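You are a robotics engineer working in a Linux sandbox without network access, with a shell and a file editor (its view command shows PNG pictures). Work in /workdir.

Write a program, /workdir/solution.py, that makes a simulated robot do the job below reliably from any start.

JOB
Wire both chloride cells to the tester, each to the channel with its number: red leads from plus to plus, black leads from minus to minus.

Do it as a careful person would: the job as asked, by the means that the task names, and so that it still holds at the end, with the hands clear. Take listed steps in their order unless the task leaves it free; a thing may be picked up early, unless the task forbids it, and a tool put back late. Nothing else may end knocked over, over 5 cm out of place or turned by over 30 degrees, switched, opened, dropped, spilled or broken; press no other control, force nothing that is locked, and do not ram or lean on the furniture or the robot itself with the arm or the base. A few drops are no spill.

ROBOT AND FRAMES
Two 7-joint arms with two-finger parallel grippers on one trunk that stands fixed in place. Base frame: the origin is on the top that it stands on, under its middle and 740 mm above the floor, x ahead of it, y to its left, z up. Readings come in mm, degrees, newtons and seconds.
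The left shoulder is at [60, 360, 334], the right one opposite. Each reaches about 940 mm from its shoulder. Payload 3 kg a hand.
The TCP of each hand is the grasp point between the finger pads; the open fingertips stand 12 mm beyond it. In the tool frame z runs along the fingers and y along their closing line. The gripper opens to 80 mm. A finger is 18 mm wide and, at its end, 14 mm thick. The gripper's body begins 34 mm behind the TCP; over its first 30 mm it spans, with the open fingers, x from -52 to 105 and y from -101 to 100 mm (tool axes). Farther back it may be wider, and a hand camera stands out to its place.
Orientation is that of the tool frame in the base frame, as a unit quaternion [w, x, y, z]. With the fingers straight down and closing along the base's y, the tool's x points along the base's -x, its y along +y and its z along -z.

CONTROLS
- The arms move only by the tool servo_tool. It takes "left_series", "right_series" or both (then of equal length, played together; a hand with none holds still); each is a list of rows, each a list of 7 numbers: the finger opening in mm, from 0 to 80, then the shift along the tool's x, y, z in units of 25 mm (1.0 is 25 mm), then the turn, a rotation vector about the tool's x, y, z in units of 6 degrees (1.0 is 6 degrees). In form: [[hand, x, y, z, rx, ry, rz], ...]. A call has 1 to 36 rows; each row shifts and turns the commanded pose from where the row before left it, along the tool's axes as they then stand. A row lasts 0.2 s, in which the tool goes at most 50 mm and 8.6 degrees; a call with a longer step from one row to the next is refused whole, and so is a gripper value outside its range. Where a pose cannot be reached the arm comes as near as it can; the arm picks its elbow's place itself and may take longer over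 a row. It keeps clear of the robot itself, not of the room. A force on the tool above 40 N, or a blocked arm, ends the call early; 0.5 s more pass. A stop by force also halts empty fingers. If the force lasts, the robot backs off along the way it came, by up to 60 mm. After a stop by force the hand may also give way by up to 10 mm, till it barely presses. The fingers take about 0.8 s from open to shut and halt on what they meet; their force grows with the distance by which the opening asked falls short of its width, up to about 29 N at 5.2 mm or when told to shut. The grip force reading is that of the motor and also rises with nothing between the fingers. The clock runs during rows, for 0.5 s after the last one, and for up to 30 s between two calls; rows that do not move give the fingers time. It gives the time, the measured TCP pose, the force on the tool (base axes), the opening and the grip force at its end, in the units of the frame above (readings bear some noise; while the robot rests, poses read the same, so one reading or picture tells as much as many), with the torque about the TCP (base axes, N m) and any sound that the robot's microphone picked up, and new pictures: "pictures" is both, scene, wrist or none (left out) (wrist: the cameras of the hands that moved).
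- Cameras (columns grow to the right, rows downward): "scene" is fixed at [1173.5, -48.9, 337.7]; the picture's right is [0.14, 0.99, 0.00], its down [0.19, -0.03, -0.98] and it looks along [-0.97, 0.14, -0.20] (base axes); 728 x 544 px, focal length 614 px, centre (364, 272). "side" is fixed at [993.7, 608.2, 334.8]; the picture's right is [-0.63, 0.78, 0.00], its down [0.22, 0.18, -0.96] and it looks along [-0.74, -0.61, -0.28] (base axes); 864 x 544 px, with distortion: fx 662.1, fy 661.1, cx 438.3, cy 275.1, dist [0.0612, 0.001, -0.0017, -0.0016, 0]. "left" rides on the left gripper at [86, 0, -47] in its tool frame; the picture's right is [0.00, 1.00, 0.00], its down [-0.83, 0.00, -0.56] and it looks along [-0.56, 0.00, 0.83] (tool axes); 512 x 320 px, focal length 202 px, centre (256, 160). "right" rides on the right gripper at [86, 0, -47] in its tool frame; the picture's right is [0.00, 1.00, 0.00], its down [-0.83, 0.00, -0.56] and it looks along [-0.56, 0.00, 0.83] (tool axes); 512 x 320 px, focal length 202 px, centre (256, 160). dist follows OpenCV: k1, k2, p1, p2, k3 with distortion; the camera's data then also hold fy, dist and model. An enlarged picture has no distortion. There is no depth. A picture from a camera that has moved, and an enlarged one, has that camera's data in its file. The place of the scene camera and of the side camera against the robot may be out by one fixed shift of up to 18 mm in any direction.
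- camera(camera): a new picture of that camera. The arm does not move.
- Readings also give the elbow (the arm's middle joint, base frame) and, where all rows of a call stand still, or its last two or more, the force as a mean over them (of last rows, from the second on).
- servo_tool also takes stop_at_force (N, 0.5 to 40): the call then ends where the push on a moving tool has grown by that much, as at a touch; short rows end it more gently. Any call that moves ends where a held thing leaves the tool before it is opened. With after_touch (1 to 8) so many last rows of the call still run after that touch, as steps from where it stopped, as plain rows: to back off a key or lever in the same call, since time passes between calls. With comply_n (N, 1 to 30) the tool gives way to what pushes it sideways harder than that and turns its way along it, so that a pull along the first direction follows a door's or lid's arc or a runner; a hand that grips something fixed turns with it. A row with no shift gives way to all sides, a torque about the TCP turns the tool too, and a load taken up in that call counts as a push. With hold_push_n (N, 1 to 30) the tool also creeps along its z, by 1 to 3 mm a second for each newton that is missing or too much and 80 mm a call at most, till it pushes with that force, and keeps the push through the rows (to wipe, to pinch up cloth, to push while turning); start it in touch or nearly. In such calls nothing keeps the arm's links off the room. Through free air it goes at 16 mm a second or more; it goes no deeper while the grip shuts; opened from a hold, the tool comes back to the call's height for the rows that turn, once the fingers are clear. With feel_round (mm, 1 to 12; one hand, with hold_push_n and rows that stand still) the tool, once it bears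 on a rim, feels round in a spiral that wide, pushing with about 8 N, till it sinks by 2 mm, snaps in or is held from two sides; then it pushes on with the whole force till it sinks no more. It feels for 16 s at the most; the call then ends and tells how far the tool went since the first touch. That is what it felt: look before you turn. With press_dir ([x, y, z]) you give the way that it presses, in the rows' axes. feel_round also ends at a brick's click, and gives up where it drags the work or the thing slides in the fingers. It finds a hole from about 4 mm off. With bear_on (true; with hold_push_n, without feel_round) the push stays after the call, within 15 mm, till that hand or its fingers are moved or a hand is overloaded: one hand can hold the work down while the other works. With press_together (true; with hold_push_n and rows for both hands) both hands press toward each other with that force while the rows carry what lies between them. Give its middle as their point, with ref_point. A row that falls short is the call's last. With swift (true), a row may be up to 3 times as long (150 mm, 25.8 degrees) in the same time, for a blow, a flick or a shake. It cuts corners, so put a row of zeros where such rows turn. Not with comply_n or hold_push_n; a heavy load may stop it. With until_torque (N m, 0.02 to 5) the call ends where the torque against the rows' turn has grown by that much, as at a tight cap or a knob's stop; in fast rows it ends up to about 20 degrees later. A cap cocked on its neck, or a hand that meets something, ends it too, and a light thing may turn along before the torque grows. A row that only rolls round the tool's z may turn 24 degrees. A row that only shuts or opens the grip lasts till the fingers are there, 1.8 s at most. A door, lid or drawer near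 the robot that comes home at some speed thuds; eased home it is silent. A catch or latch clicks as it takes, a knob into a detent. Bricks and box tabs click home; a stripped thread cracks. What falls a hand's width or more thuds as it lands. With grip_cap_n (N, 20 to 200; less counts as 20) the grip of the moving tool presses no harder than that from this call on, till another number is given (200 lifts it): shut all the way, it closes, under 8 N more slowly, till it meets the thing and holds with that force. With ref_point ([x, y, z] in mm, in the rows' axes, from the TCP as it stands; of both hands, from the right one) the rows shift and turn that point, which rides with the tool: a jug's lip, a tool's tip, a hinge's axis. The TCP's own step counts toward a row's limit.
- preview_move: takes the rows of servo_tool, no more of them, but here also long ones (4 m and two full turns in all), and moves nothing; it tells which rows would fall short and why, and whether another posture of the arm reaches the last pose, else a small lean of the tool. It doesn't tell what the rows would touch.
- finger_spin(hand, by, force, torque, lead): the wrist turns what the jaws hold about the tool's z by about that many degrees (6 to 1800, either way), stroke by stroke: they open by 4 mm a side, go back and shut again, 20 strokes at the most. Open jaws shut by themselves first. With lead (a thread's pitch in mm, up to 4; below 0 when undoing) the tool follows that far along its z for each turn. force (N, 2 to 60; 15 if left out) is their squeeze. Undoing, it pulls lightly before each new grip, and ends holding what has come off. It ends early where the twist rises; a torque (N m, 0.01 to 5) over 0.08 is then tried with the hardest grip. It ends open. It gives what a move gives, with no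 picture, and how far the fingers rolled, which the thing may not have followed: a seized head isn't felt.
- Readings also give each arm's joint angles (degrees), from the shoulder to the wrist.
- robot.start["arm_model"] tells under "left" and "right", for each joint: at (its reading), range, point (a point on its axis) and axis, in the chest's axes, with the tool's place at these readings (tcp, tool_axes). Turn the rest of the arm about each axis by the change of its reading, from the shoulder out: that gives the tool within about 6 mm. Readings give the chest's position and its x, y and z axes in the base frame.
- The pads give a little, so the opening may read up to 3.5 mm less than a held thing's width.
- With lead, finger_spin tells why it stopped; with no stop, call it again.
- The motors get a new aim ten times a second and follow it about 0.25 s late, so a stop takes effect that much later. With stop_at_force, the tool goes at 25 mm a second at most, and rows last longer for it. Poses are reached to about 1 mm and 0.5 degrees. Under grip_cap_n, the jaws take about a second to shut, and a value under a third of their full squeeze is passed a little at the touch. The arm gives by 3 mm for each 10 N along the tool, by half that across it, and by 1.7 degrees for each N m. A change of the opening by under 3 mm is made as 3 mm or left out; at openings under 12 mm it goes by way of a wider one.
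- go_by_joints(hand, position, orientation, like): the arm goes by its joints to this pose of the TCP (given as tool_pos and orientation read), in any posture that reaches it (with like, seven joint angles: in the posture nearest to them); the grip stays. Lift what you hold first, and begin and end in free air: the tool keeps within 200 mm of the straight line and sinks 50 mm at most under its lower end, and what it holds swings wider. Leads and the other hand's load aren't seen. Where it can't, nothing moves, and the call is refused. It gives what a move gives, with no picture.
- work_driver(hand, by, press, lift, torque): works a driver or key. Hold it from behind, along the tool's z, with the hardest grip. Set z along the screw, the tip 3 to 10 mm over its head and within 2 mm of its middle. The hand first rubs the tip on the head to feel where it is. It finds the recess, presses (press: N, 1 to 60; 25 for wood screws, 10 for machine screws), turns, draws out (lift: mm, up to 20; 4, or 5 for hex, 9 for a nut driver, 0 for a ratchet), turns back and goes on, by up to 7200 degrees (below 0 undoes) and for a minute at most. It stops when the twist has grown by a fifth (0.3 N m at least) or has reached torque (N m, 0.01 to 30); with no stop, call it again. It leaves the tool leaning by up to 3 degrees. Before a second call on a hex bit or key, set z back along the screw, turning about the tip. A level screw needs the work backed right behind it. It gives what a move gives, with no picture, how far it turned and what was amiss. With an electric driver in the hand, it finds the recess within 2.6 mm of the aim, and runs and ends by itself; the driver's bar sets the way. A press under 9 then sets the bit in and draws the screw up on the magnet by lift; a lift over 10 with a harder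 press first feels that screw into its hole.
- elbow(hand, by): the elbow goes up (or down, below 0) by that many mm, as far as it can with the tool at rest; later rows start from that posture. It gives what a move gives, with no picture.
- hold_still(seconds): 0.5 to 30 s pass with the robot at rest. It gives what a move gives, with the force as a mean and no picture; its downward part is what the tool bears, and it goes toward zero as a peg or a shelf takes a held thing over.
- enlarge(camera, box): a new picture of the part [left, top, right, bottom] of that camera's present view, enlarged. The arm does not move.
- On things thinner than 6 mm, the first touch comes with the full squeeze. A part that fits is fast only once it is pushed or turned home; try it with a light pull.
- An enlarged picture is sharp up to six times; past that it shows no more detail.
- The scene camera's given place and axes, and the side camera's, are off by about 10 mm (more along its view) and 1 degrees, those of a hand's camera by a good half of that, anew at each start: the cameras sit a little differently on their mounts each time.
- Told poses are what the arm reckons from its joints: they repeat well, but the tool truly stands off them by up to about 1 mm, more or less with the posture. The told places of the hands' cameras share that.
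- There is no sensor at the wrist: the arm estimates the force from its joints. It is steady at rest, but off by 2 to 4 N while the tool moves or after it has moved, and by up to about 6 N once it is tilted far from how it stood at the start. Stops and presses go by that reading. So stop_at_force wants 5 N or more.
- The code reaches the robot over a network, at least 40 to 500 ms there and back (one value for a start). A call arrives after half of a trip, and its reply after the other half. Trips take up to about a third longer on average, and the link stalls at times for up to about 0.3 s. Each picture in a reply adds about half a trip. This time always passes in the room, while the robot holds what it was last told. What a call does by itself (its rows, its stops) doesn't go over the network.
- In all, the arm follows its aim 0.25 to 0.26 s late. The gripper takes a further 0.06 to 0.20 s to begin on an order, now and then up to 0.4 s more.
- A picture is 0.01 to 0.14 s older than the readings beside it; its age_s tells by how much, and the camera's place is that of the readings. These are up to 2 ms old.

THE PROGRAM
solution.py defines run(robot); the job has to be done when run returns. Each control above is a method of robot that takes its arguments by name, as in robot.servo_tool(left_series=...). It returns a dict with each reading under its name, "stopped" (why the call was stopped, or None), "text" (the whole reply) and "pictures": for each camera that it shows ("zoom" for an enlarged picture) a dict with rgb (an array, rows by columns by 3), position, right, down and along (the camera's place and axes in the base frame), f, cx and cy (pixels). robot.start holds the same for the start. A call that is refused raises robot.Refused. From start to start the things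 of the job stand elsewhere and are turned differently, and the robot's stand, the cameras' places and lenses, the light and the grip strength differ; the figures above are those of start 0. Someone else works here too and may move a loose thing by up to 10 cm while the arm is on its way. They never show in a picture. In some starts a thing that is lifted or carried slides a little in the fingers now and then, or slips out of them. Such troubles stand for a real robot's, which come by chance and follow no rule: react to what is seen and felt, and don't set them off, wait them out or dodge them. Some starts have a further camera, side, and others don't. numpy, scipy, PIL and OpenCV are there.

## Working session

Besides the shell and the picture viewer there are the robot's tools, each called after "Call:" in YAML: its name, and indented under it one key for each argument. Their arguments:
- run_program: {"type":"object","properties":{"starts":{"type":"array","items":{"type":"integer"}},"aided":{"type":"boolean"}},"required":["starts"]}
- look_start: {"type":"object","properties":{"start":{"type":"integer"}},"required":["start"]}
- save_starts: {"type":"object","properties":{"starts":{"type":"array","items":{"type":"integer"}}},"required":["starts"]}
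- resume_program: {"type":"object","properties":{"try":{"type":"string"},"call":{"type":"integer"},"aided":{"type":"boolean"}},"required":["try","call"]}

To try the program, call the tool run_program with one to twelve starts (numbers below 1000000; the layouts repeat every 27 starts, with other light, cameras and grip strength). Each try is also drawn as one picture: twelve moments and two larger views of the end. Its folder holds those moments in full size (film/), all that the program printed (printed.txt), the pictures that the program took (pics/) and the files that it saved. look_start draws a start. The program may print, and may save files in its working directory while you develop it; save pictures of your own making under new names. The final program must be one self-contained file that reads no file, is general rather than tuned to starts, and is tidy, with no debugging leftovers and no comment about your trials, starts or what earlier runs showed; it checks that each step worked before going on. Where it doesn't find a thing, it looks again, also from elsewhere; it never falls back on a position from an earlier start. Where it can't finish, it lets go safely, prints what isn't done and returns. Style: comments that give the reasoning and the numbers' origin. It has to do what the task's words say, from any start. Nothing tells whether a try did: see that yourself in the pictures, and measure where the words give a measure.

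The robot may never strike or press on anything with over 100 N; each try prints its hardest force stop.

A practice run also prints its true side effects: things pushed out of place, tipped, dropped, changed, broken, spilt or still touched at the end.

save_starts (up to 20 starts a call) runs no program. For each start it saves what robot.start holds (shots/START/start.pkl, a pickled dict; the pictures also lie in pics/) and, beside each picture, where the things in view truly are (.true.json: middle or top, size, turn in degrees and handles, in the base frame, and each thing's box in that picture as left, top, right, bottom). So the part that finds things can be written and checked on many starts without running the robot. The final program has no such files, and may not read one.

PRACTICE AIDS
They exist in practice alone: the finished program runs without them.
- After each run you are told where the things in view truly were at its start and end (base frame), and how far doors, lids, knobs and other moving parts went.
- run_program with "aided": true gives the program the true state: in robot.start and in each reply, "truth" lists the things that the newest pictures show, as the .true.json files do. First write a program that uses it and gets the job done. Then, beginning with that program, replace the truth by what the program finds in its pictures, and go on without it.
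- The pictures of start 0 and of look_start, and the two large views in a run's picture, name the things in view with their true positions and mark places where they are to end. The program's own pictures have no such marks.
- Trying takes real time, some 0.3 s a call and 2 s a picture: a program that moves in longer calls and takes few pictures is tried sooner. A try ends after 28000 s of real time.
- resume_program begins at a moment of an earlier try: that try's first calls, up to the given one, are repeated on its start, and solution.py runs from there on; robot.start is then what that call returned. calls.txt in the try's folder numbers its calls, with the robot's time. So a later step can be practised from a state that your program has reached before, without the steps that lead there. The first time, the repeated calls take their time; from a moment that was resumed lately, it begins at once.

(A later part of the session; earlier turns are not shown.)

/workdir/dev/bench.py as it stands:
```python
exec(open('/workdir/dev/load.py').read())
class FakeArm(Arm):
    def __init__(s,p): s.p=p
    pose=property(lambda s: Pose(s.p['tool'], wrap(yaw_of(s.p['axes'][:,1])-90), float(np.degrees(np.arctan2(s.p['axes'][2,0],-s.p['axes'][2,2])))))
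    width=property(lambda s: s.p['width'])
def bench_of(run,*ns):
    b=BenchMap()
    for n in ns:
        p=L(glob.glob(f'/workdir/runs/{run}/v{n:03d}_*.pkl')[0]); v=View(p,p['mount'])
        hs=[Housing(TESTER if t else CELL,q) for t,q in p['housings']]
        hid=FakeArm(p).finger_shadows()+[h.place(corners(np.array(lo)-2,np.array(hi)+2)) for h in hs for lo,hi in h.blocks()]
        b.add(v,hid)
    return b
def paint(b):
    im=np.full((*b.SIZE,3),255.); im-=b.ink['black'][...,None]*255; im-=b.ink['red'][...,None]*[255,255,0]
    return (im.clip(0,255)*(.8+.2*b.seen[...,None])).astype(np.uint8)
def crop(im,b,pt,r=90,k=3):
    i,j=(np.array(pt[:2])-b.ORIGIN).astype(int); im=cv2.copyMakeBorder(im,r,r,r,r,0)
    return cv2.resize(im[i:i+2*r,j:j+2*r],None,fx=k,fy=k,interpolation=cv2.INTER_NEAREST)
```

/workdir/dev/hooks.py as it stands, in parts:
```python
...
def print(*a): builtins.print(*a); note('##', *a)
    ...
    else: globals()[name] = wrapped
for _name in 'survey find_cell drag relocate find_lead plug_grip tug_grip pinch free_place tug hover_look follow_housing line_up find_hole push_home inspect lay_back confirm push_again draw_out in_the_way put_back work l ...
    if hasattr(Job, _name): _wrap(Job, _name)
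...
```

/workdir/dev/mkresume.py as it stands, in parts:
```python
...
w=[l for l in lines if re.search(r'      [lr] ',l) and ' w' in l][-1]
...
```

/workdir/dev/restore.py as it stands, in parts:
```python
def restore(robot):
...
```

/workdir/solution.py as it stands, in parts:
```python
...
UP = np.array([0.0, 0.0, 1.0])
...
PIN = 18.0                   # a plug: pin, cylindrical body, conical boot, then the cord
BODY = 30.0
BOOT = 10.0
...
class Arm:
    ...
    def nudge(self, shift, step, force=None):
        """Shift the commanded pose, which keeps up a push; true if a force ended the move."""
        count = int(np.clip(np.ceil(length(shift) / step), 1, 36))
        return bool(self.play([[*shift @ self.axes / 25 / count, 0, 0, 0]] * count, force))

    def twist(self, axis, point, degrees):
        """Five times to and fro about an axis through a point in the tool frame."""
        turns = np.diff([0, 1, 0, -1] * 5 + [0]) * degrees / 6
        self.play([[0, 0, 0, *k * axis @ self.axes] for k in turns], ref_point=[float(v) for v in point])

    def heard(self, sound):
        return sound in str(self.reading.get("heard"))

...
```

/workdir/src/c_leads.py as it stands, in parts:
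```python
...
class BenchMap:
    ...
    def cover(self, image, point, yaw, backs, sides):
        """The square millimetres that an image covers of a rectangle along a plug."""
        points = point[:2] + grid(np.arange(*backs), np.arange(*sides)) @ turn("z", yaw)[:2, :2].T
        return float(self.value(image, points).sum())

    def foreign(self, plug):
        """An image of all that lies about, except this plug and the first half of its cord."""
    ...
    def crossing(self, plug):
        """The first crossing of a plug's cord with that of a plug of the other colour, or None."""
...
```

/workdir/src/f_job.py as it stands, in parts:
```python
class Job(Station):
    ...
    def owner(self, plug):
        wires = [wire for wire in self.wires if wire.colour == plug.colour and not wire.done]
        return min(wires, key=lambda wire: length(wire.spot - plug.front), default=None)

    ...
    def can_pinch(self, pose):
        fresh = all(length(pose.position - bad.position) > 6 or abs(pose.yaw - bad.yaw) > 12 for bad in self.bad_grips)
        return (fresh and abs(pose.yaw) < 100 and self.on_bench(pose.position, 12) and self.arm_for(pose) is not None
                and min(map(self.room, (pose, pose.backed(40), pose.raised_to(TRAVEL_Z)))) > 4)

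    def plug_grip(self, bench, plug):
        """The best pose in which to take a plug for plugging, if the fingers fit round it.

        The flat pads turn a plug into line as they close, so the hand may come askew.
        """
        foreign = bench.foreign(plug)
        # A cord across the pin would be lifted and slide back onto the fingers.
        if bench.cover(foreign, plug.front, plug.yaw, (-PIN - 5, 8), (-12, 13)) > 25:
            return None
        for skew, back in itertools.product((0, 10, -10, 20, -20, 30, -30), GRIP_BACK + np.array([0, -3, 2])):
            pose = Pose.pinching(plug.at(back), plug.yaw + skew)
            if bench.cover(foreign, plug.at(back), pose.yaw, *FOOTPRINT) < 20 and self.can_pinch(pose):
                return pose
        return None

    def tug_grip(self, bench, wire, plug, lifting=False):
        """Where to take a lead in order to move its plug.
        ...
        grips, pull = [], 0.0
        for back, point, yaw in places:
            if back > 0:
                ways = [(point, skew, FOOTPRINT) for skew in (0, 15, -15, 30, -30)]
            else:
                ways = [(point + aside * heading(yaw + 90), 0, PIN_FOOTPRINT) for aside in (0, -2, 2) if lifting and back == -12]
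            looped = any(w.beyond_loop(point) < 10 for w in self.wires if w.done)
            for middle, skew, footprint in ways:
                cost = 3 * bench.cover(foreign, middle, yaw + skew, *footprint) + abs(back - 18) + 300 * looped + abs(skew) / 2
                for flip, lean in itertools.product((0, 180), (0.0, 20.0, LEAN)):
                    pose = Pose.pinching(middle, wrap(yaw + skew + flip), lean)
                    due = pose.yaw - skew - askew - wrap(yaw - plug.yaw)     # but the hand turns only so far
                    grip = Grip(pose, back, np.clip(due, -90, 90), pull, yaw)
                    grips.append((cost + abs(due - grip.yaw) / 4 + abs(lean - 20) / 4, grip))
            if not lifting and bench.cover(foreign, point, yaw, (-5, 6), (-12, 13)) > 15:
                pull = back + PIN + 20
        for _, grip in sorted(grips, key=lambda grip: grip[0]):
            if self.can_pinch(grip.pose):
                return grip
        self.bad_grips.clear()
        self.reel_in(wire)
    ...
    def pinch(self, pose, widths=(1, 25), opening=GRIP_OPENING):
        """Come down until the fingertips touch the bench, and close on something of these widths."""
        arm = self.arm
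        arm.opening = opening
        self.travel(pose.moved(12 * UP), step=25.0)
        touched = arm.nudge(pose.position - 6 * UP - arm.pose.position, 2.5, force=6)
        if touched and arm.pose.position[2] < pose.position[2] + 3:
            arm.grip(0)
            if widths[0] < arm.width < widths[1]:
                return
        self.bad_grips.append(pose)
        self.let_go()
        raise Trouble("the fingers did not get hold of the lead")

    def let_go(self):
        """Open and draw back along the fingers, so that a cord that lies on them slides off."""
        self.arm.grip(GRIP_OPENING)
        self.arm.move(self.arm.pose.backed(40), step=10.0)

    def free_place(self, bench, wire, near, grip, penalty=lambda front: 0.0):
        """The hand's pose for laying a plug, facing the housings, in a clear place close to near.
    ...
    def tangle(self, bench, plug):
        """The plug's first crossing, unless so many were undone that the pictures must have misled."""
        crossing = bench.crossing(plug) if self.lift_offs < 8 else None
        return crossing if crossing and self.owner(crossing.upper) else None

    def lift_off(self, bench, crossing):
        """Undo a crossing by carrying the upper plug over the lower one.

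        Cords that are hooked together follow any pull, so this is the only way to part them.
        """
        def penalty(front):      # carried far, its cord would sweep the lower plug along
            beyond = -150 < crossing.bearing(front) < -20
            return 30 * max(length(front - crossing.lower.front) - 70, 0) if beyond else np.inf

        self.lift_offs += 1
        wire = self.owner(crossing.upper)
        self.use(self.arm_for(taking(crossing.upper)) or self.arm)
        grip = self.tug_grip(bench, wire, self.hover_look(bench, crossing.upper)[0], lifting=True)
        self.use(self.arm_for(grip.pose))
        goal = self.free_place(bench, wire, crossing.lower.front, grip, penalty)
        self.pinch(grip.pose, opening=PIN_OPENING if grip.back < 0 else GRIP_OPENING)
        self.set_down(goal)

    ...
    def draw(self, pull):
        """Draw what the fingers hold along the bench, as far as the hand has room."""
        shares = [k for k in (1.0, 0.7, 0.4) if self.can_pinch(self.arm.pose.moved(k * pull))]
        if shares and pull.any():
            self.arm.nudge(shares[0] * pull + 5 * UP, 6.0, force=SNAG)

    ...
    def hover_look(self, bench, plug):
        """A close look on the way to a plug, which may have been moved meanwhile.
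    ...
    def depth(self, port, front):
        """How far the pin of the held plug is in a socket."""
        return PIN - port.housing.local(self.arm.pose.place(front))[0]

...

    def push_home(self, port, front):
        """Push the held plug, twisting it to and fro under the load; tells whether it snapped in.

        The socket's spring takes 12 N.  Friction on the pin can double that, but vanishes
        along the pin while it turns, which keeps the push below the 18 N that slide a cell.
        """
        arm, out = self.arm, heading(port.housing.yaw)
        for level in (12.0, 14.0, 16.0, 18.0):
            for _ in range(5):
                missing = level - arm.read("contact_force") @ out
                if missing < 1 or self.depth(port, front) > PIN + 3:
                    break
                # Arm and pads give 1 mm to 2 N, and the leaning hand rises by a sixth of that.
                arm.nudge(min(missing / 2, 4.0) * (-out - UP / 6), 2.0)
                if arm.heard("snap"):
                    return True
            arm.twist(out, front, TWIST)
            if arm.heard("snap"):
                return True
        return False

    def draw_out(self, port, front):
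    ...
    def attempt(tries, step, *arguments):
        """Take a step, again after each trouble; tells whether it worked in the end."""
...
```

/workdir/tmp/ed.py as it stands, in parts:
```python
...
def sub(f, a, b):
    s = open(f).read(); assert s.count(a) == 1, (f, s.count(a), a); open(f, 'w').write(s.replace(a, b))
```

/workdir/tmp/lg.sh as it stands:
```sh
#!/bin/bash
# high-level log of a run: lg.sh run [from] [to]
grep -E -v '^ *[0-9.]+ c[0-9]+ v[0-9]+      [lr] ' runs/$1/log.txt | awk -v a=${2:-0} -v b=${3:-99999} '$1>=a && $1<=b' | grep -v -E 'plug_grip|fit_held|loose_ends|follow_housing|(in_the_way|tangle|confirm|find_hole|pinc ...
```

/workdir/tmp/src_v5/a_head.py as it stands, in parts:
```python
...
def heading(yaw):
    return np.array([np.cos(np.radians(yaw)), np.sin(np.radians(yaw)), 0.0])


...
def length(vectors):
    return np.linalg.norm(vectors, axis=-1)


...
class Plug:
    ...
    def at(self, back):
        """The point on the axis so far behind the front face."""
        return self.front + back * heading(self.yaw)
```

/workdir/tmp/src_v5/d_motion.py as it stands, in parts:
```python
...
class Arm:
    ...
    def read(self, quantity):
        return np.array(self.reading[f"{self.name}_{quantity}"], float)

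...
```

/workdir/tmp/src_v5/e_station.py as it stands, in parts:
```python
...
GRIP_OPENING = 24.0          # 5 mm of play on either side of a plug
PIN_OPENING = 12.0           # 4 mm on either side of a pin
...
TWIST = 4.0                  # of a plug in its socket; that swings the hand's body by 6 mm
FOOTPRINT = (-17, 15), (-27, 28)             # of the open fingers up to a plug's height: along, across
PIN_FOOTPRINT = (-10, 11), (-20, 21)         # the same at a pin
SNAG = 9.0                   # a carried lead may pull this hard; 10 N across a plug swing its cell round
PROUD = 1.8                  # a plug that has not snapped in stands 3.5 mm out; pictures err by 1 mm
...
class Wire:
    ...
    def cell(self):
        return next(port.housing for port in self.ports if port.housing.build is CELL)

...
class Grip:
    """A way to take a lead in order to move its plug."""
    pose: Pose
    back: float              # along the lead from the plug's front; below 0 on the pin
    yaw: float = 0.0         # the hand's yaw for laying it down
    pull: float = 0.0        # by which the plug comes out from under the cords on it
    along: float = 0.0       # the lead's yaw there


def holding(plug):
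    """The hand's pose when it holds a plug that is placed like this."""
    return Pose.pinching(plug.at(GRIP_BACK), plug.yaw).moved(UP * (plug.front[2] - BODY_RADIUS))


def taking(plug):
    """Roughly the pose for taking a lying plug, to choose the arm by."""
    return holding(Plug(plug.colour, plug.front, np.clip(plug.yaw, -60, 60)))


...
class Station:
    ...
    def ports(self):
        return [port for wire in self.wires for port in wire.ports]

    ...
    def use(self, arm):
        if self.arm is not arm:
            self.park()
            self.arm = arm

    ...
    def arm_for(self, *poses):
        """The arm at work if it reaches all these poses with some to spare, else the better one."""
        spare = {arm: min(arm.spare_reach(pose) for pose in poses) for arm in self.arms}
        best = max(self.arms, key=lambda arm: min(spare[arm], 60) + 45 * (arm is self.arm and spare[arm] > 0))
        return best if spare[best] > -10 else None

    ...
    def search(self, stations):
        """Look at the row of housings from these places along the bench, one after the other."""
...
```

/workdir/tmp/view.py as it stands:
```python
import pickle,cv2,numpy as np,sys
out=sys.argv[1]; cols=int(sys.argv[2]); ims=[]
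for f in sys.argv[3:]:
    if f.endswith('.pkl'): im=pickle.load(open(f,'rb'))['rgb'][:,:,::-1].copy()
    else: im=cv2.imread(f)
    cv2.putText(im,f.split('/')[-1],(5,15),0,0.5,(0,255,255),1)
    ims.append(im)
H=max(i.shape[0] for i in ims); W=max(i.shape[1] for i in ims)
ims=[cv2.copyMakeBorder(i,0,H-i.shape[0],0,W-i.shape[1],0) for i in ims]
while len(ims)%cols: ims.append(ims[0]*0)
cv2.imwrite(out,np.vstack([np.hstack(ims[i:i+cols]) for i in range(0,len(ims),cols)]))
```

```bash
cd /workdir; grep -c "did not get hold" runs/02[346]_start*/printed.txt | grep -v ":0"; grep -h "lift_off" runs/02[346]_start*/log.txt | wc -l; grep "lift_off" runs/02[46]_start*/log.txt | cut -c1-150
```

```text
runs/023_start2/printed.txt:15
runs/023_start29/printed.txt:18
runs/024_start55/printed.txt:5
runs/026_start58/printed.txt:6
runs/026_start85/printed.txt:6
57
runs/024_start2/log.txt: 151.6 c74 v27      r nudge<set_down<lift_off 8 [ 478.8 -114.9   16.6] y0.1 l19.9 w11.8 F [ 0.5 -0.1 -1.1]  
runs/024_start2/log.txt: 155.1 c76 v27 lift_off [, X(black on top at [498. -37.] LINKED)] -> None
runs/024_start2/log.txt: 374.4 c179 v54      r nudge<set_down<lift_off 8 [ 541.  -171.5   17.2] y0.2 l40.1 w11.7 F [ 0.1  0.5 -1.5]  
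runs/024_start2/log.txt: 377.7 c181 v54 lift_off [, X(red on top at [ 476.1 -113.3])] -> None
runs/024_start29/log.txt: 127.0 c74 v27      r nudge<set_down<lift_off 8 [ 479.3 -115.4   15.9] y-0.4 l20.2 w11.9 F [ 1.6 -1.   0.5]  
runs/024_start29/log.txt: 130.0 c76 v27 lift_off [, X(black on top at [497.8 -37.1] LINKED)] -> None
runs/024_start29/log.txt: 339.5 c192 v58      r nudge<set_down<lift_off 8 [ 540.8 -169.3   17. ] y-0.0 l39.9 w11.9 F [-0.4 -1.9  2.6]  
runs/024_start29/log.txt: 342.2 c194 v58 lift_off [, X(red on top at [ 479.1 -112.4])] -> None
runs/024_start55/log.txt: 209.2 c110 v36      r nudge<set_down<lift_off 8 [469.9   9.7  16.3] y-0.0 l40.0 w11.0 F [-1.5  1.8  0.4]  
runs/024_start55/log.txt: 212.2 c112 v36 lift_off [, X(red on top at [437.8 -50.9])] -> None
runs/024_start55/log.txt: 425.6 c237 v68 lift_off [, X(red on top at [521.6 273.3])] !! the fingers did not get hold of the lead
runs/024_start55/log.txt: 445.9 c249 v72 lift_off [, X(red on top at [517.3 273.7])] !! the fingers did not get hold of the lead
runs/024_start55/log.txt: 466.1 c261 v76 lift_off [, X(red on top at [517.1 273.4])] !! the fingers did not get hold of the lead
runs/024_start55/log.txt: 490.6 c273 v80 lift_off [, X(red on top at [516.7 273.9])] !! the fingers did not get hold of the lead
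runs/024_start55/log.txt: 511.5 c285 v84 lift_off [, X(red on top at [515.8 273. ])] !! the fingers did not get hold of the lead
runs/024_start56/log.txt: 143.3 c76 v27      r nudge<set_down<lift_off 8 [ 466.1 -117.2   16.7] y-0.3 l20.1 w11.8 F [0.4 0.2 0.4]  
runs/024_start56/log.txt: 146.4 c78 v27 lift_off [, X(black on top at [497.4 -37.2] LINKED)] -> None
runs/024_start63/log.txt: 245.2 c140 v44      r nudge<set_down<lift_off 8 [483.4 124.   15.9] y0.3 l19.9 w12.0 F [-1.4  0.3 -0.6]  
runs/024_start63/log.txt: 248.1 c142 v44 lift_off [, X(black on top at [464.7  44.8])] -> None
runs/024_start83/log.txt: 141.9 c75 v27      r nudge<set_down<lift_off 8 [ 479.4 -115.1   16.5] y-0.1 l19.9 w11.5 F [-0.1 -1.  -0.7]  
runs/024_start83/log.txt: 144.9 c77 v27 lift_off [, X(black on top at [498.1 -37. ] LINKED)] -> None
runs/024_start83/log.txt: 397.2 c207 v54      r nudge<set_down<lift_off 8 [ 540.9 -170.4   16.7] y-0.1 l39.9 w11.2 F [-0.1 -2.  -1.7]  
runs/024_start83/log.txt: 400.6 c209 v54 lift_off [, X(red on top at [ 474.2 -113.3])] -> None
runs/026_start110/log.txt: 124.6 c73 v27      r nudge<set_down<lift_off 8 [ 479.3 -117.2   16.1] y-0.1 l19.9 w11.9 F [ 0.3 -0.7 -0.5]  
runs/026_start110/log.txt: 127.4 c75 v27 lift_off [, X(black on top at [498.5 -37.7] LINKED)] -> None
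runs/026_start110/log.txt: 314.5 c175 v54      r nudge<set_down<lift_off 8 [ 540.5 -196.9   17.4] y0.0 l40.2 w11.9 F [-0.7 -1.   0.5]  
runs/026_start110/log.txt: 317.5 c177 v54 lift_off [, X(red on top at [ 482.3 -114.2])] -> None
runs/026_start58/log.txt: 227.2 c133 v42 lift_off [, X(black on top at [ 493.  -176.4])] !! the fingers did not get hold of the lead
runs/026_start58/log.txt: 245.8 c145 v46 lift_off [, X(black on top at [ 490.7 -175.1])] !! the fingers did not get hold of the lead
runs/026_start58/log.txt: 265.3 c157 v50 lift_off [, X(black on top at [ 490.3 -175.5])] !! the fingers did not get hold of the lead
runs/026_start58/log.txt: 284.0 c169 v54 lift_off [, X(black on top at [ 490.  -175.3])] !! the fingers did not get hold of the lead
runs/026_start58/log.txt: 303.7 c181 v58 lift_off [, X(black on top at [ 465.2 -155.3])] !! the fingers did not get hold of the lead
runs/026_start58/log.txt: 322.4 c193 v62 lift_off [, X(black on top at [ 466.2 -155.6])] !! the fingers did not get hold of the lead
runs/026_start58/log.txt: 506.0 c279 v83      r nudge<set_down<lift_off 8 [468.9 -81.4  16.4] y0.2 l20.2 w11.8 F [ 0.5  1.7 -1.1]  
runs/026_start58/log.txt: 509.1 c281 v83 lift_off [, X(black on top at [ 451.7 -129.6])] -> None
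runs/026_start59/log.txt: 256.0 c115 v35      r nudge<set_down<lift_off 8 [423.7 -40.2  16.5] y0.2 l20.0 w11.0 F [1.7 0.1 1.3]  
runs/026_start59/log.txt: 259.6 c117 v35 lift_off [, X(black on top at [ 483.9 -118.7] LINKED)] -> None
runs/026_start82/log.txt: 206.9 c110 v36      r nudge<set_down<lift_off 8 [470.4   8.4  17.8] y0.0 l39.8 w11.1 F [1.1 2.3 0. ]  
runs/026_start82/log.txt: 210.0 c112 v36 lift_off [, X(red on top at [439.9 -48.8])] -> None
runs/026_start85/log.txt: 256.6 c146 v44 lift_off [, X(black on top at [ 488.  -172.3])] !! the fingers did not get hold of the lead
runs/026_start85/log.txt: 276.0 c158 v48 lift_off [, X(black on top at [ 486.9 -171.5])] !! the fingers did not get hold of the lead
runs/026_start85/log.txt: 295.3 c170 v52 lift_off [, X(black on top at [ 485.2 -170.9])] !! the fingers did not get hold of the lead
runs/026_start85/log.txt: 314.6 c182 v56 lift_off [, X(black on top at [ 485.4 -170.8])] !! the fingers did not get hold of the lead
runs/026_start85/log.txt: 334.5 c194 v60 lift_off [, X(black on top at [ 485.2 -171.3])] !! the fingers did not get hold of the lead
runs/026_start85/log.txt: 354.0 c206 v64 lift_off [, X(black on top at [ 484.5 -173.2])] !! the fingers did not get hold of the lead
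runs/026_start85/log.txt: 548.3 c293 v86      r nudge<set_down<lift_off 8 [413.1 -75.8  17.1] y0.3 l40.1 w3.0 F [ 0.9 -0.9 -0.7]  
runs/026_start85/log.txt: 551.6 c295 v86 lift_off [, X(black on top at [ 446.2 -134.2])] -> None
runs/026_start90/log.txt: 286.1 c146 v44      r nudge<set_down<lift_off 8 [483.3 120.3  16.5] y0.2 l20.0 w11.8 F [0.1 1.3 0.9]  
runs/026_start90/log.txt: 289.2 c148 v44 lift_off [, X(black on top at [470.3  38.8])] -> None
```

```bash
cd /workdir; tmp/lg.sh 024_start55 410 450 200; python tmp/view.py tmp/v.png 2 runs/024_start55/v066*.pkl runs/024_start55/v068*.pkl runs/024_start55/v072*.pkl runs/024_start55/v084*.pkl
```

```text
 411.5 c229 v66 find_lead [Wire(channel 2 minus)] -> [, [Plug(b [393.8 339.6] -12 s0.96)]]
 411.5 c229 v66 tangle [, Plug(b [393.8 339.6] -12 s0.96)] -> X(red on top at [522.4 275.4])
 411.5 c229 v66 choose [, Wire(channel 2 minus), [Plug(b [393.8 339.6] -12 s0.96)], None] -> Plug(b [393.8 339.6] -12 s0.96)
 411.5 c229 v66 in_the_way [, Wire(channel 2 minus), cell 2 minus] -> Plug(r [477.7 210.4] 54 s1.00)
 411.5 c229 v66 in_the_way [, Wire(channel 2 plus), channel 2 plus] -> Plug(b [393.8 339.6] -12 s0.96)
 415.4 c231 v67 hover_look [, Plug(r [477.7 210.4] 54 s1.00)] -> [Plug(r [478.7 209.4] 55 s1.00), True]
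 415.4 c231 v67 tangle [, Plug(r [478.7 209.4] 55 s1.00)] -> X(red on top at [521.6 273.3])
 417.7 c233 v68 hover_look [, Plug(r [478.7 209.4] 55 s1.00)] -> [Plug(r [478.5 209.2] 55 s1.00), True]
 417.7 c233 v68 tug_grip [, Wire(channel 2 plus), Plug(r [478.5 209.2] 55 s1.00)] -> Grip(Pose([467.5 197.   14.4] y55 l20) b-12 y0 p0)
 417.7 c233 v68 free_place [, Wire(channel 2 plus), [393.8 339.6   6.5], Grip(Pose([467.5 197.   14.4] y55 l20) b-12 y0 p0), ] -> Pose([435.6 381.6  14.4] y0 l20)
 425.6 c237 v68 pinch [Pose([467.5 197.   14.4] y55 l20)] !! the fingers did not get hold of the lead
 425.6 c237 v68 lift_off [, X(red on top at [521.6 273.3])] !! the fingers did not get hold of the lead
 425.6 c237 v68 tug [, Wire(channel 2 plus), Plug(r [478.7 209.4] 55 s1.00)] !! the fingers did not get hold of the lead
 425.6 c237 v68 ## connect: the fingers did not get hold of the lead
 431.3 c241 v70 find_lead [Wire(channel 2 minus)] -> [, [Plug(b [391.8 339.6] -12 s0.95)]]
 431.3 c241 v70 tangle [, Plug(b [391.8 339.6] -12 s0.95)] -> X(red on top at [519.  280.3])
 431.3 c241 v70 choose [, Wire(channel 2 minus), [Plug(b [391.8 339.6] -12 s0.95)], None] -> Plug(b [391.8 339.6] -12 s0.95)
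 431.3 c241 v70 in_the_way [, Wire(channel 2 minus), cell 2 minus] -> Plug(r [477.  207.5] 60 s1.00)
 431.3 c241 v70 in_the_way [, Wire(channel 2 plus), channel 2 plus] -> Plug(b [391.8 339.6] -12 s0.95)
 435.3 c243 v71 hover_look [, Plug(r [477.  207.5] 60 s1.00)] -> [Plug(r [479.  209.3] 58 s1.00), True]
 435.3 c243 v71 tangle [, Plug(r [479.  209.3] 58 s1.00)] -> X(red on top at [517.3 273.7])
 437.6 c245 v72 hover_look [, Plug(r [479.  209.3] 58 s1.00)] -> [Plug(r [478.8 209. ] 58 s1.00), True]
 437.6 c245 v72 tug_grip [, Wire(channel 2 plus), Plug(r [478.8 209. ] 58 s1.00)] -> Grip(Pose([474.1 197.8  12. ] y58 l0) b-12 y-0 p0)
 437.6 c245 v72 free_place [, Wire(channel 2 plus), [391.8 339.6   6.5], Grip(Pose([474.1 197.8  12. ] y58 l0) b-12 y-0 p0), ] -> Pose([454.  367.6  12. ] y-0 l0)
 445.9 c249 v72 pinch [Pose([474.1 197.8  12. ] y58 l0)] !! the fingers did not get hold of the lead
 445.9 c249 v72 lift_off [, X(red on top at [517.3 273.7])] !! the fingers did not get hold of the lead
 445.9 c249 v72 tug [, Wire(channel 2 plus), Plug(r [479.  209.3] 58 s1.00)] !! the fingers did not get hold of the lead
 445.9 c249 v72 ## connect: the fingers did not get hold of the lead
```

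View /workdir/tmp/v.png

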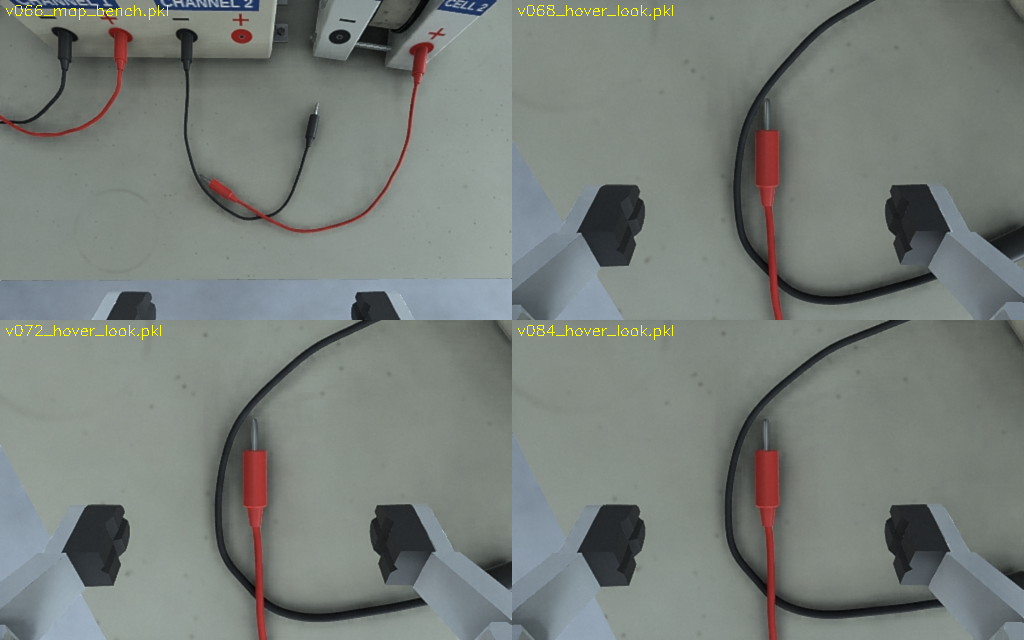

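```bash
cd /workdir; cat dev/load.py; cat > tmp/t_cramp.py <<'EOF'
exec(open('/workdir/dev/bench.py').read())
import re,sys
from multiprocessing import Pool
def one(job):
    run,vs,plug,grip,back,res=job
    b=bench_of(run,*vs)
    out=[]
    p=Plug(plug[0],np.array([plug[1],plug[2],6.5]),plug[3])
    def best(p):
        f=b.foreign(p); r={}
        for back in (-12,8,18,26):
            if back>0: r[back]=min(b.cover(f,p.at(back),p.yaw+s,*FOOTPRINT) for s in (0,15,-15,30,-30))
            else: r[back]=min(b.cover(f,p.at(back)+a*heading(p.yaw+90),p.yaw,*PIN_FOOTPRINT) for a in (0,-2,2))
        return {k:round(v) for k,v in r.items()}
    c=b.crossing(p)
    return f"{run} {vs} back {back} {res} upper {best(p)} lower {best(c.lower) if c else None} dist {length(c.lower.at(15)-p.at(15)) if c else 0:.0f}"
jobs=[]
for run in sorted(glob.glob('/workdir/runs/02[46]_*')):
    name=run.split('/')[-1]; last=None; firstv=None
    for line in open(run+'/log.txt'):
        m=re.match(r' *[\d.]+ c\d+ v(\d+) (\w+)',line)
        if not m: continue
        v=int(m[1])
        if m[2]=='find_lead': firstv=v
        if m[2]=='tug_grip' and '->' in line:
            g=re.search(r'Plug\((\w) \[ *([-\d.]+) +([-\d.]+) *\] ([-\d]+).*\) b([-\d]+)',line)
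            last=(list(range(firstv,v+1)),({'r':'red','b':'black'}[g[1]],float(g[2]),float(g[3]),float(g[4])),int(g[5]))
        if m[2]=='lift_off' and last: jobs.append((name,last[0],last[1],None,last[2],'FAIL' if '!!' in line else 'ok'))
with Pool(6) as P:
    for r in P.map(one,jobs): print(r)
EOF
python tmp/t_cramp.py
```

```text
import glob,json,pickle,sys,os,time
for _f in sorted(glob.glob('/workdir/src/*.py')): exec(compile(open(_f).read(),_f,'exec'))
np.set_printoptions(suppress=True,linewidth=200,precision=2)
def L(f):
    if f.endswith('.pkl'): return pickle.load(open(f,'rb'))
    p={k:(np.array(v) if isinstance(v,list) else v) for k,v in json.load(open(f[:-4]+'.json')).items()}; p['rgb']=cv2.imread(f)[:,:,::-1]; return p
Z6=np.zeros(6)
024_start2 [26, 27] back 18 ok upper {-12: 0, 8: 0, 18: 1, 26: 0} lower {-12: 0, 8: 1, 18: 1, 26: 1} dist 57
024_start2 [52, 53, 54] back 18 ok upper {-12: 0, 8: 0, 18: 0, 26: 0} lower {-12: 0, 8: 23, 18: 50, 26: 92} dist 101
024_start29 [26, 27] back 18 ok upper {-12: 0, 8: 0, 18: 1, 26: 1} lower {-12: 0, 8: 0, 18: 1, 26: 0} dist 56
024_start29 [56, 57, 58] back 18 ok upper {-12: 0, 8: 0, 18: 1, 26: 0} lower {-12: 0, 8: 22, 18: 53, 26: 103} dist 101
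024_start55 [34, 35, 36] back 18 ok upper {-12: 0, 8: 0, 18: 1, 26: 0} lower {-12: 55, 8: 90, 18: 119, 26: 82} dist 73
024_start55 [66, 67, 68] back -12 FAIL upper {-12: 117, 8: 225, 18: 244, 26: 252} lower {-12: 0, 8: 0, 18: 0, 26: 0} dist 139
024_start55 [70, 71, 72] back -12 FAIL upper {-12: 183, 8: 272, 18: 237, 26: 216} lower {-12: 0, 8: 0, 18: 0, 26: 0} dist 140
024_start55 [74, 75, 76] back 26 FAIL upper {-12: 155, 8: 205, 18: 168, 26: 160} lower {-12: 0, 8: 0, 18: 0, 26: 0} dist 139
024_start55 [78, 79, 80] back 26 FAIL upper {-12: 165, 8: 239, 18: 198, 26: 177} lower {-12: 67, 8: 156, 18: 254, 26: 323} dist 21
024_start55 [82, 83, 84] back 18 FAIL upper {-12: 172, 8: 233, 18: 189, 26: 167} lower {-12: 0, 8: 0, 18: 1, 26: 1} dist 140
024_start56 [26, 27] back 18 ok upper {-12: 0, 8: 1, 18: 1, 26: 0} lower {-12: 0, 8: 1, 18: 1, 26: 1} dist 56
024_start63 [42, 43, 44] back 8 ok upper {-12: 0, 8: 0, 18: 1, 26: 97} lower {-12: 0, 8: 0, 18: 0, 26: 0} dist 68
024_start83 [26, 27] back 18 ok upper {-12: 0, 8: 0, 18: 0, 26: 0} lower {-12: 0, 8: 0, 18: 0, 26: 0} dist 52
024_start83 [52, 53, 54] back 18 ok upper {-12: 0, 8: 0, 18: 1, 26: 1} lower {-12: 0, 8: 29, 18: 58, 26: 100} dist 105
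026_start110 [26, 27] back 18 ok upper {-12: 0, 8: 0, 18: 0, 26: 0} lower {-12: 0, 8: 1, 18: 1, 26: 1} dist 54
026_start110 [52, 53, 54] back 18 ok upper {-12: 0, 8: 0, 18: 1, 26: 1} lower {-12: 0, 8: 0, 18: 1, 26: 34} dist 95
026_start58 [40, 41, 42] back -12 FAIL upper {-12: 89, 8: 282, 18: 179, 26: 143} lower {-12: 0, 8: 34, 18: 112, 26: 196} dist 33
026_start58 [44, 45, 46] back 26 FAIL upper {-12: 0, 8: 120, 18: 117, 26: 96} lower {-12: 0, 8: 16, 18: 24, 26: 45} dist 39
026_start58 [48, 49, 50] back 18 FAIL upper {-12: 0, 8: 87, 18: 80, 26: 67} lower {-12: 0, 8: 1, 18: 1, 26: 13} dist 39
026_start58 [52, 53, 54] back -12 FAIL upper {-12: 0, 8: 43, 18: 39, 26: 45} lower {-12: 0, 8: 0, 18: 1, 26: 7} dist 41
026_start58 [56, 57, 58] back 26 FAIL upper {-12: 4, 8: 221, 18: 246, 26: 176} lower {-12: 0, 8: 13, 18: 31, 26: 77} dist 39
026_start58 [60, 61, 62] back -12 FAIL upper {-12: 46, 8: 359, 18: 227, 26: 133} lower {-12: 0, 8: 10, 18: 36, 26: 127} dist 35
026_start58 [81, 82, 83] back 8 ok upper {-12: 0, 8: 1, 18: 94, 26: 170} lower {-12: 0, 8: 0, 18: 0, 26: 0} dist 56
026_start59 [34, 35] back 18 ok upper {-12: 0, 8: 0, 18: 0, 26: 1} lower {-12: 0, 8: 0, 18: 0, 26: 0} dist 140
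026_start82 [34, 35, 36] back 18 ok upper {-12: 0, 8: 0, 18: 0, 26: 0} lower {-12: 38, 8: 91, 18: 123, 26: 95} dist 75
026_start85 [42, 43, 44] back -12 FAIL upper {-12: 56, 8: 308, 18: 235, 26: 201} lower {-12: 0, 8: 40, 18: 109, 26: 192} dist 32
026_start85 [46, 47, 48] back 26 FAIL upper {-12: 4, 8: 184, 18: 164, 26: 131} lower {-12: 0, 8: 1, 18: 28, 26: 63} dist 35
026_start85 [50, 51, 52] back 18 FAIL upper {-12: 7, 8: 200, 18: 176, 26: 144} lower {-12: 0, 8: 1, 18: 19, 26: 56} dist 35
026_start85 [54, 55, 56] back 26 FAIL upper {-12: 8, 8: 201, 18: 179, 26: 152} lower {-12: 0, 8: 1, 18: 28, 26: 69} dist 35
026_start85 [58, 59, 60] back 26 FAIL upper {-12: 5, 8: 185, 18: 164, 26: 143} lower {-12: 0, 8: 1, 18: 28, 26: 62} dist 36
026_start85 [62, 63, 64] back 8 FAIL upper {-12: 5, 8: 201, 18: 188, 26: 172} lower {-12: 0, 8: 0, 18: 22, 26: 67} dist 35
026_start85 [84, 85, 86] back -12 ok upper {-12: 0, 8: 14, 18: 121, 26: 101} lower {-12: 0, 8: 0, 18: 1, 26: 1} dist 44
026_start90 [42, 43, 44] back 8 ok upper {-12: 0, 8: 1, 18: 3, 26: 105} lower {-12: 0, 8: 0, 18: 1, 26: 1} dist 70
```

```bash
cd /workdir; cat > tmp/t_snap.py <<'EOF'
import re,glob,numpy as np
rows=[]
for run in sorted(glob.glob('/workdir/runs/02[46]_*')):
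    last=None; nt=0; recs=[]; H=None
    for line in open(run+'/log.txt'):
        if 'find_hole [' in line: nt=0
        if 'twist<push_home' in line: nt+=1
        if '<push_home' in line and 'snap' in line:
            m=re.search(r' (\w+)<push_home \d+ \[ *([-\d.]+) +([-\d.]+) +([-\d.]+) *\] y([-\d.]+) l([-\d.]+) w([\d.]+) F \[ *([-\d.]+) +([-\d.]+) +([-\d.]+)',line)
            last=dict(run=run[-11:],how=m[1],p=np.array(list(map(float,m.groups()[1:4]))),yaw=float(m[5]),lean=float(m[6]),F=np.array(list(map(float,m.groups()[7:10]))),nt=nt)
        m=re.search(r'follow_housing \[H\[ *([-\d.]+) +([-\d.]+) +([-\d.]+)',line)
        if m: H=np.array(list(map(float,m.groups())))
        m=re.search(r'push_home \[(.*), \[ *([-\d.]+) +([-\d.]+) +([-\d.]+) *\]\] -> True',line)
        if m and last: last['port']=m[1]; last['front']=np.array(list(map(float,m.groups()[1:])))
        m=re.search(r'inspect \[(.*)\] -> ([-\d.]+)',line)
        if m and last and last.get('port')==m[1]:
            l=np.radians(last['lean']); h=np.array([np.cos(np.radians(H[2])),np.sin(np.radians(H[2]))])
            d=(last['p'][:2]-H[:2])@h-last['front'][0]*np.cos(l)-last['front'][2]*np.sin(l)
            rows.append((float(m[2]),last['run'],last['port'],last['how'],last['nt'],round(d,1),round(last['F'][:2]@h,1))); last=None
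rows.sort()
g=np.array([r[0] for r in rows]); print(len(g),dict(zip(*np.unique(g,return_counts=True))))
for lo,hi in ((-3,-.9),(-.9,-.4),(-.4,.1),(.1,3)):
    s=[r for r in rows if lo<r[0]<=hi]; print(lo,hi,len(s),'depth',np.mean([r[5] for r in s]).round(2),np.std([r[5] for r in s]).round(2),'F',np.mean([r[6] for r in s]).round(1),np.std([r[6] for r in s]).round(1),'twist',np.mean([r[3]=='twist' for r in s]).round(2))
for r in rows[-24:]: print(r)
EOF
python tmp/t_snap.py
```

```text
192 {np.float64(-1.8): np.int64(1), np.float64(-1.5): np.int64(3), np.float64(-1.2): np.int64(20), np.float64(-1.0): np.int64(55), np.float64(-0.8): np.int64(43), np.float64(-0.5): np.int64(20), np.float64(-0.2): np.int64(15), np.float64(0.0): np.int64(11), np.float64(0.2): np.int64(12), np.float64(0.5): np.int64(6), np.float64(0.8): np.int64(6)}
-3 -0.9 79 depth -0.41 0.83 F 7.0 2.8 twist 0.65
-0.9 -0.4 63 depth -0.04 0.36 F 6.8 2.7 twist 0.63
-0.4 0.1 26 depth 0.47 0.5 F 4.6 2.2 twist 0.85
0.1 3 24 depth 1.08 0.47 F 5.2 1.9 twist 0.83
(0.2, '/024_start2', 'channel 2 plus', 'twist', 1, np.float64(0.7), np.float64(4.7))
(0.2, '024_start27', 'channel 1 plus', 'twist', 1, np.float64(1.4), np.float64(4.5))
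(0.2, '024_start29', 'cell 1 plus', 'nudge', 1, np.float64(1.0), np.float64(8.3))
(0.2, '024_start55', 'cell 1 plus', 'nudge', 1, np.float64(0.6), np.float64(9.2))
(0.2, '024_start56', 'cell 2 minus', 'twist', 1, np.float64(1.9), np.float64(6.0))
(0.2, '024_start57', 'channel 1 minus', 'twist', 1, np.float64(1.0), np.float64(4.7))
(0.2, '024_start63', 'cell 1 plus', 'twist', 1, np.float64(0.8), np.float64(2.5))
(0.2, '024_start63', 'channel 1 plus', 'twist', 1, np.float64(1.4), np.float64(4.5))
(0.2, '026_start70', 'channel 2 plus', 'twist', 1, np.float64(0.7), np.float64(3.4))
(0.2, '026_start82', 'cell 1 minus', 'nudge', 1, np.float64(1.1), np.float64(7.8))
(0.2, '026_start90', 'cell 2 minus', 'twist', 2, np.float64(1.0), np.float64(7.1))
(0.2, '26_start110', 'cell 1 plus', 'twist', 1, np.float64(0.7), np.float64(2.7))
(0.5, '024_start61', 'cell 1 minus', 'twist', 1, np.float64(1.2), np.float64(3.1))
(0.5, '024_start61', 'channel 2 minus', 'twist', 1, np.float64(1.0), np.float64(4.5))
(0.5, '026_start58', 'cell 1 minus', 'nudge', 1, np.float64(1.2), np.float64(9.1))
(0.5, '026_start81', 'channel 1 plus', 'twist', 2, np.float64(0.8), np.float64(6.8))
(0.5, '026_start85', 'channel 2 minus', 'twist', 1, np.float64(1.8), np.float64(4.7))
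(0.5, '026_start90', 'channel 2 plus', 'twist', 2, np.float64(1.3), np.float64(5.8))
(0.8, '024_start58', 'cell 1 plus', 'twist', 2, np.float64(-0.4), np.float64(4.0))
(0.8, '024_start61', 'cell 1 plus', 'twist', 1, np.float64(0.8), np.float64(4.2))
(0.8, '026_start58', 'channel 1 minus', 'twist', 1, np.float64(1.1), np.float64(3.8))
(0.8, '026_start58', 'channel 1 plus', 'twist', 1, np.float64(1.4), np.float64(4.6))
(0.8, '026_start82', 'channel 1 plus', 'twist', 1, np.float64(1.8), np.float64(4.0))
(0.8, '26_start110', 'channel 1 minus', 'twist', 1, np.float64(1.5), np.float64(4.7))
```

```bash
cd /workdir; rm -rf tmp/src_v6; cp -r src tmp/src_v6; cat tmp/ed.py; cat > tmp/p1.py <<'EOF'
exec(open('/workdir/tmp/ed.py').read())
F='/workdir/src/f_job.py'; E='/workdir/src/e_station.py'
sub(F,'''    def push_home(self, port, front):
        """Push the held plug, twisting it to and fro under the load; tells whether it snapped in.

        The socket's spring takes 12 N.  Friction on the pin can double that, but vanishes
        along the pin while it turns, which keeps the push below the 18 N that slide a cell.
        """
        arm, out = self.arm, heading(port.housing.yaw)
        for level in (12.0, 14.0, 16.0, 18.0):
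            for _ in range(5):
                missing = level - arm.read("contact_force") @ out
                if missing < 1 or self.depth(port, front) > PIN + 3:
                    break
                # Arm and pads give 1 mm to 2 N, and the leaning hand rises by a sixth of that.
                arm.nudge(min(missing / 2, 4.0) * (-out - UP / 6), 2.0)
                if arm.heard("snap"):
                    return True
            arm.twist(out, front, TWIST)
            if arm.heard("snap"):
                return True
        return False
''','''    def press(self, port, front, force):
        """Build up a push on the held plug and twist it to and fro under that load; tells whether it snapped."""
        arm, out = self.arm, heading(port.housing.yaw)
        for _ in range(5):
            missing = force - arm.read("contact_force") @ out
            if missing < 1 or self.depth(port, front) > PIN + 3:
                break
            # Arm and pads give 1 mm to 2 N, and the leaning hand rises by a sixth of that.
            arm.nudge(min(missing / 2, 4.0) * (-out - UP / 6), 2.0)
            if arm.heard("snap"):
                return True
        arm.twist(out, front, TWIST)
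        return arm.heard("snap")

    def push_home(self, port, front):
        """Push the held plug in to its stop; tells whether it snapped in.

        The socket's spring takes 12 N.  Friction on the pin can double that, but vanishes
        along the pin while it turns, which keeps the push below the 18 N that slide a cell.
        """
        snapped = any(self.press(port, front, force) for force in (12.0, 14.0, 16.0, 18.0))
        if snapped:              # that takes the load off the arm, up to 2 mm before the stop
            self.press(port, front, 10.0)
        return snapped
''')
sub(E,'''    along: float = 0.0       # the lead's yaw there
''','''    along: float = 0.0       # the lead's yaw there
    cover: float = 0.0       # how much of other leads lies under the fingers

    @property
    def opening(self):
        return PIN_OPENING if self.back < 0 else GRIP_OPENING
''')
sub(E,'''SNAG = 9.0 ''','''CRAMPED = 20.0               # square mm of ink under the fingers: 5 mm of a cord
SNAG = 9.0 ''')
sub(F,'''*FOOTPRINT) < 20 and self.can_pinch(pose)''','''*FOOTPRINT) < CRAMPED and self.can_pinch(pose)''')
sub(F,'''                cost = 3 * bench.cover(foreign, middle, yaw + skew, *footprint) + abs(back - 18) + 300 * looped + abs(skew) / 2
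''','''                cover = bench.cover(foreign, middle, yaw + skew, *footprint)
                cost = 3 * cover + abs(back - 18) + 300 * looped + abs(skew) / 2
''')
sub(F,'''np.clip(due, -90, 90), pull, yaw)''','''np.clip(due, -90, 90), pull, yaw, cover)''')
sub(F,'''        self.bad_grips.append(pose)
        self.let_go()
''','''        self.bad_grips.append(pose)
        self.let_go(opening)
''')
sub(F,'''    def let_go(self):
        """Open and draw back along the fingers, so that a cord that lies on them slides off."""
        self.arm.grip(GRIP_OPENING)
''','''    def let_go(self, opening=GRIP_OPENING):
        """Open and draw back along the fingers, so that a cord that lies on them slides off."""
        self.arm.grip(opening)
''')
sub(F,'''        return crossing if crossing and self.owner(crossing.upper) else None
''','''        return crossing if crossing and self.owner(crossing.upper) and self.owner(crossing.lower) else None

    def lifting_grip(self, bench, plug):
        """A close look at a plug, and the grip by which to lift it."""
        self.use(self.arm_for(taking(plug)) or self.arm)
        grip = self.tug_grip(bench, self.owner(plug), self.hover_look(bench, plug)[0], lifting=True)
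        self.use(self.arm_for(grip.pose))
        return grip

    def part(self, bench, plug, neighbour):
        """Draw a plug aside from its neighbour, by two fingers' thickness."""
        grip, aside = self.lifting_grip(bench, plug), heading(plug.yaw + 90)
        self.pinch(grip.pose, opening=grip.opening)
        try:
            self.draw(28 * np.sign((plug.front - neighbour.front) @ aside) * aside)
        finally:
            self.let_go()
''')
sub(F,'''        wire = self.owner(crossing.upper)
        self.use(self.arm_for(taking(crossing.upper)) or self.arm)
        grip = self.tug_grip(bench, wire, self.hover_look(bench, crossing.upper)[0], lifting=True)
        self.use(self.arm_for(grip.pose))
        goal = self.free_place(bench, wire, crossing.lower.front, grip, penalty)
        self.pinch(grip.pose, opening=PIN_OPENING if grip.back < 0 else GRIP_OPENING)
''','''        grip = self.lifting_grip(bench, crossing.upper)
        if grip.cover > CRAMPED and length(crossing.upper.front - crossing.lower.front) < BODY + BOOT + PIN:
            return self.part(bench, crossing.lower, crossing.upper)
        goal = self.free_place(bench, self.owner(crossing.upper), crossing.lower.front, grip, penalty)
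        self.pinch(grip.pose, opening=grip.opening)
''')
EOF
python tmp/p1.py; sed -i "s/lift_off reel_in/lift_off part reel_in/" dev/hooks.py; ./build.sh; python -m pyflakes solution.py 2>/dev/null | head; grep -n "c12[3-6] " runs/026_start58/log.txt | cut -c1-150; cat dev/mkresume.py
```

```text
import re
def sub(f, a, b):
    s = open(f).read(); assert s.count(a) == 1, (f, s.count(a), a); open(f, 'w').write(s.replace(a, b))
1880 solution.py
164: 211.9 c123 v39 inspect [cell 1 plus] -> -0.5
165: 211.9 c123 v39 confirm [cell 1 plus] -> None
166: 214.8 c124 v39      r move<travel<map_bench 8 [ 562.6 -247.1  241.3] y-0.1 l36.2 w79.4 F [-0.1  1.2 -2.7]  
167: 214.8 c125 v40 loose_ends [, Wire(cell 1 plus), [Plug(r [383.5 -96. ] -30 s0.98)]]
168: 214.8 c125 v40 find_lead [Wire(cell 1 plus)] -> [, [Plug(r [383.5 -96. ] -30 s0.98)]]
169: 214.8 c125 v40 tangle [, Plug(r [383.5 -96. ] -30 s0.98)] -> X(black on top at [ 492.5 -175.9])
170: 214.8 c125 v40 choose [, Wire(cell 1 plus), [Plug(r [383.5 -96. ] -30 s0.98)], None] -> Plug(r [383.5 -96. ] -30 s0.98)
171: 214.8 c125 v40 in_the_way [, Wire(cell 1 plus), Plug(r [383.5 -96. ] -30 s0.98), [Plug(r [383.5 -96. ] -30 s0.98)]] -> None
172: 218.2 c126 v40      r move<travel<hover_look 9 [ 404.3 -108.    90.5] y-29.9 l40.1 w79.4 F [ 1.2  0.8 -1.8]  
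"""mkresume.py RUN CALL: writes dev/restore.py, which rebuilds the Job's state at that call."""
import sys,re,glob,pickle,numpy as np
run,call=sys.argv[1],int(sys.argv[2])
lines=[l for l in open(f'runs/{run}/log.txt') if int(l.split()[1][1:])<=call]
vmax=int(lines[-1].split()[2][1:])
mounts={}; arm=None
side={}
for l in lines:
    m=re.search(r' v(\d+)      ([lr]) ',l)
    if m: arm=m[2]; side[int(m[1])+1]=arm
for f in sorted(glob.glob(f'runs/{run}/v*.pkl')):
    n=int(f.split('/v')[1][:3])
    if n>vmax: break
    p=pickle.load(open(f,'rb')); mounts[side.get(n,arm)]=p['mount'].tolist(); H=[(bool(t),h.tolist()) for t,h in p['housings']]
seated=sorted({m[1] for l in lines for m in [re.search(r'(?:confirm|inspect) \[(.*?)\] -> (None|-?[01]\.)',l)] if m and not ('inspect' in l and m[2]=='None')})
spots={}
for l in lines:
    m=re.search(r'find_lead \[Wire\((.*?)\)\] -> .*?Plug\(. \[(.*?)\]',l)
    if m: spots[m[1]]=[float(x) for x in m[2].split()]+[6.5]
w=[l for l in lines if re.search(r'      [lr] ',l) and ' w' in l][-1]
open('dev/restore.py','w').write(f'''
def restore(robot):
    job = Job(robot); _job.append(job); _calls[0] = {call}
    robot.start.setdefault("pictures", {{}})
    for a in job.arms:
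        a.mount = np.array({mounts}[a.name[0]])
        robot.start["pictures"][a.name] = robot.camera(camera=a.name)["pictures"][a.name]
        a.opening = 80.0 if a.width > 70 else GRIP_OPENING
    job.arm = job.arms[{int(arm=="l")}]
    hs = [Housing(TESTER if t else CELL, p) for t, p in {H}]
    job.tester, job.cells = hs[0], sorted(hs[1:], key=lambda h: h.pose[1])
    for number, cell, side in zip((1, 2), job.cells, (-1, 1)):
        for index, (colour, pole) in enumerate(zip(COLOURS, ("minus", "plus"))):
            ports = [Port(f"cell {{number}} {{pole}}", cell, index), Port(f"channel {{number}} {{pole}}", job.tester, index + 1 + side)]
            job.wires.append(Wire(colour, sorted(ports, key=lambda port: port.plug().front[1])))
    for port in job.ports: port.seated = port.name in {seated}
    for w in job.wires: w.spot = np.array({spots}.get(w.ports[0].name, w.middle))
    return job
''')
print(open('dev/restore.py').read()[-700:])
```

```bash
cd /workdir; cat > tmp/p1.py <<'EOF'
exec(open('/workdir/tmp/ed.py').read())
F='/workdir/src/f_job.py'
sub(F,'''        if grip.cover > CRAMPED and length(crossing.upper.front - crossing.lower.front) < BODY + BOOT + PIN:
''','''        if grip.cover > CRAMPED:
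''')
EOF
python tmp/p1.py; python dev/mkresume.py 026_start58 124 | tail -4 | cut -c1-400; cat > tmp/x1.py <<'EOF'


def run(robot):
    job = restore(robot)
    wire = next(w for w in job.wires if w.ports[0].name == "cell 1 plus")
    job.attempt(4, job.connect, wire)
EOF
cat dev/restore.py tmp/x1.py > tmp/x.py; ./build.sh tmp/x.py
```

```text
    for port in job.ports: port.seated = port.name in ['cell 1 minus', 'cell 1 plus', 'channel 1 minus']
    for w in job.wires: w.spot = np.array({'cell 1 minus': [439.5, -399.0, 6.5], 'cell 1 plus': [456.2, -202.1, 6.5]}.get(w.ports[0].name, w.middle))
    return job

1904 solution.py
```

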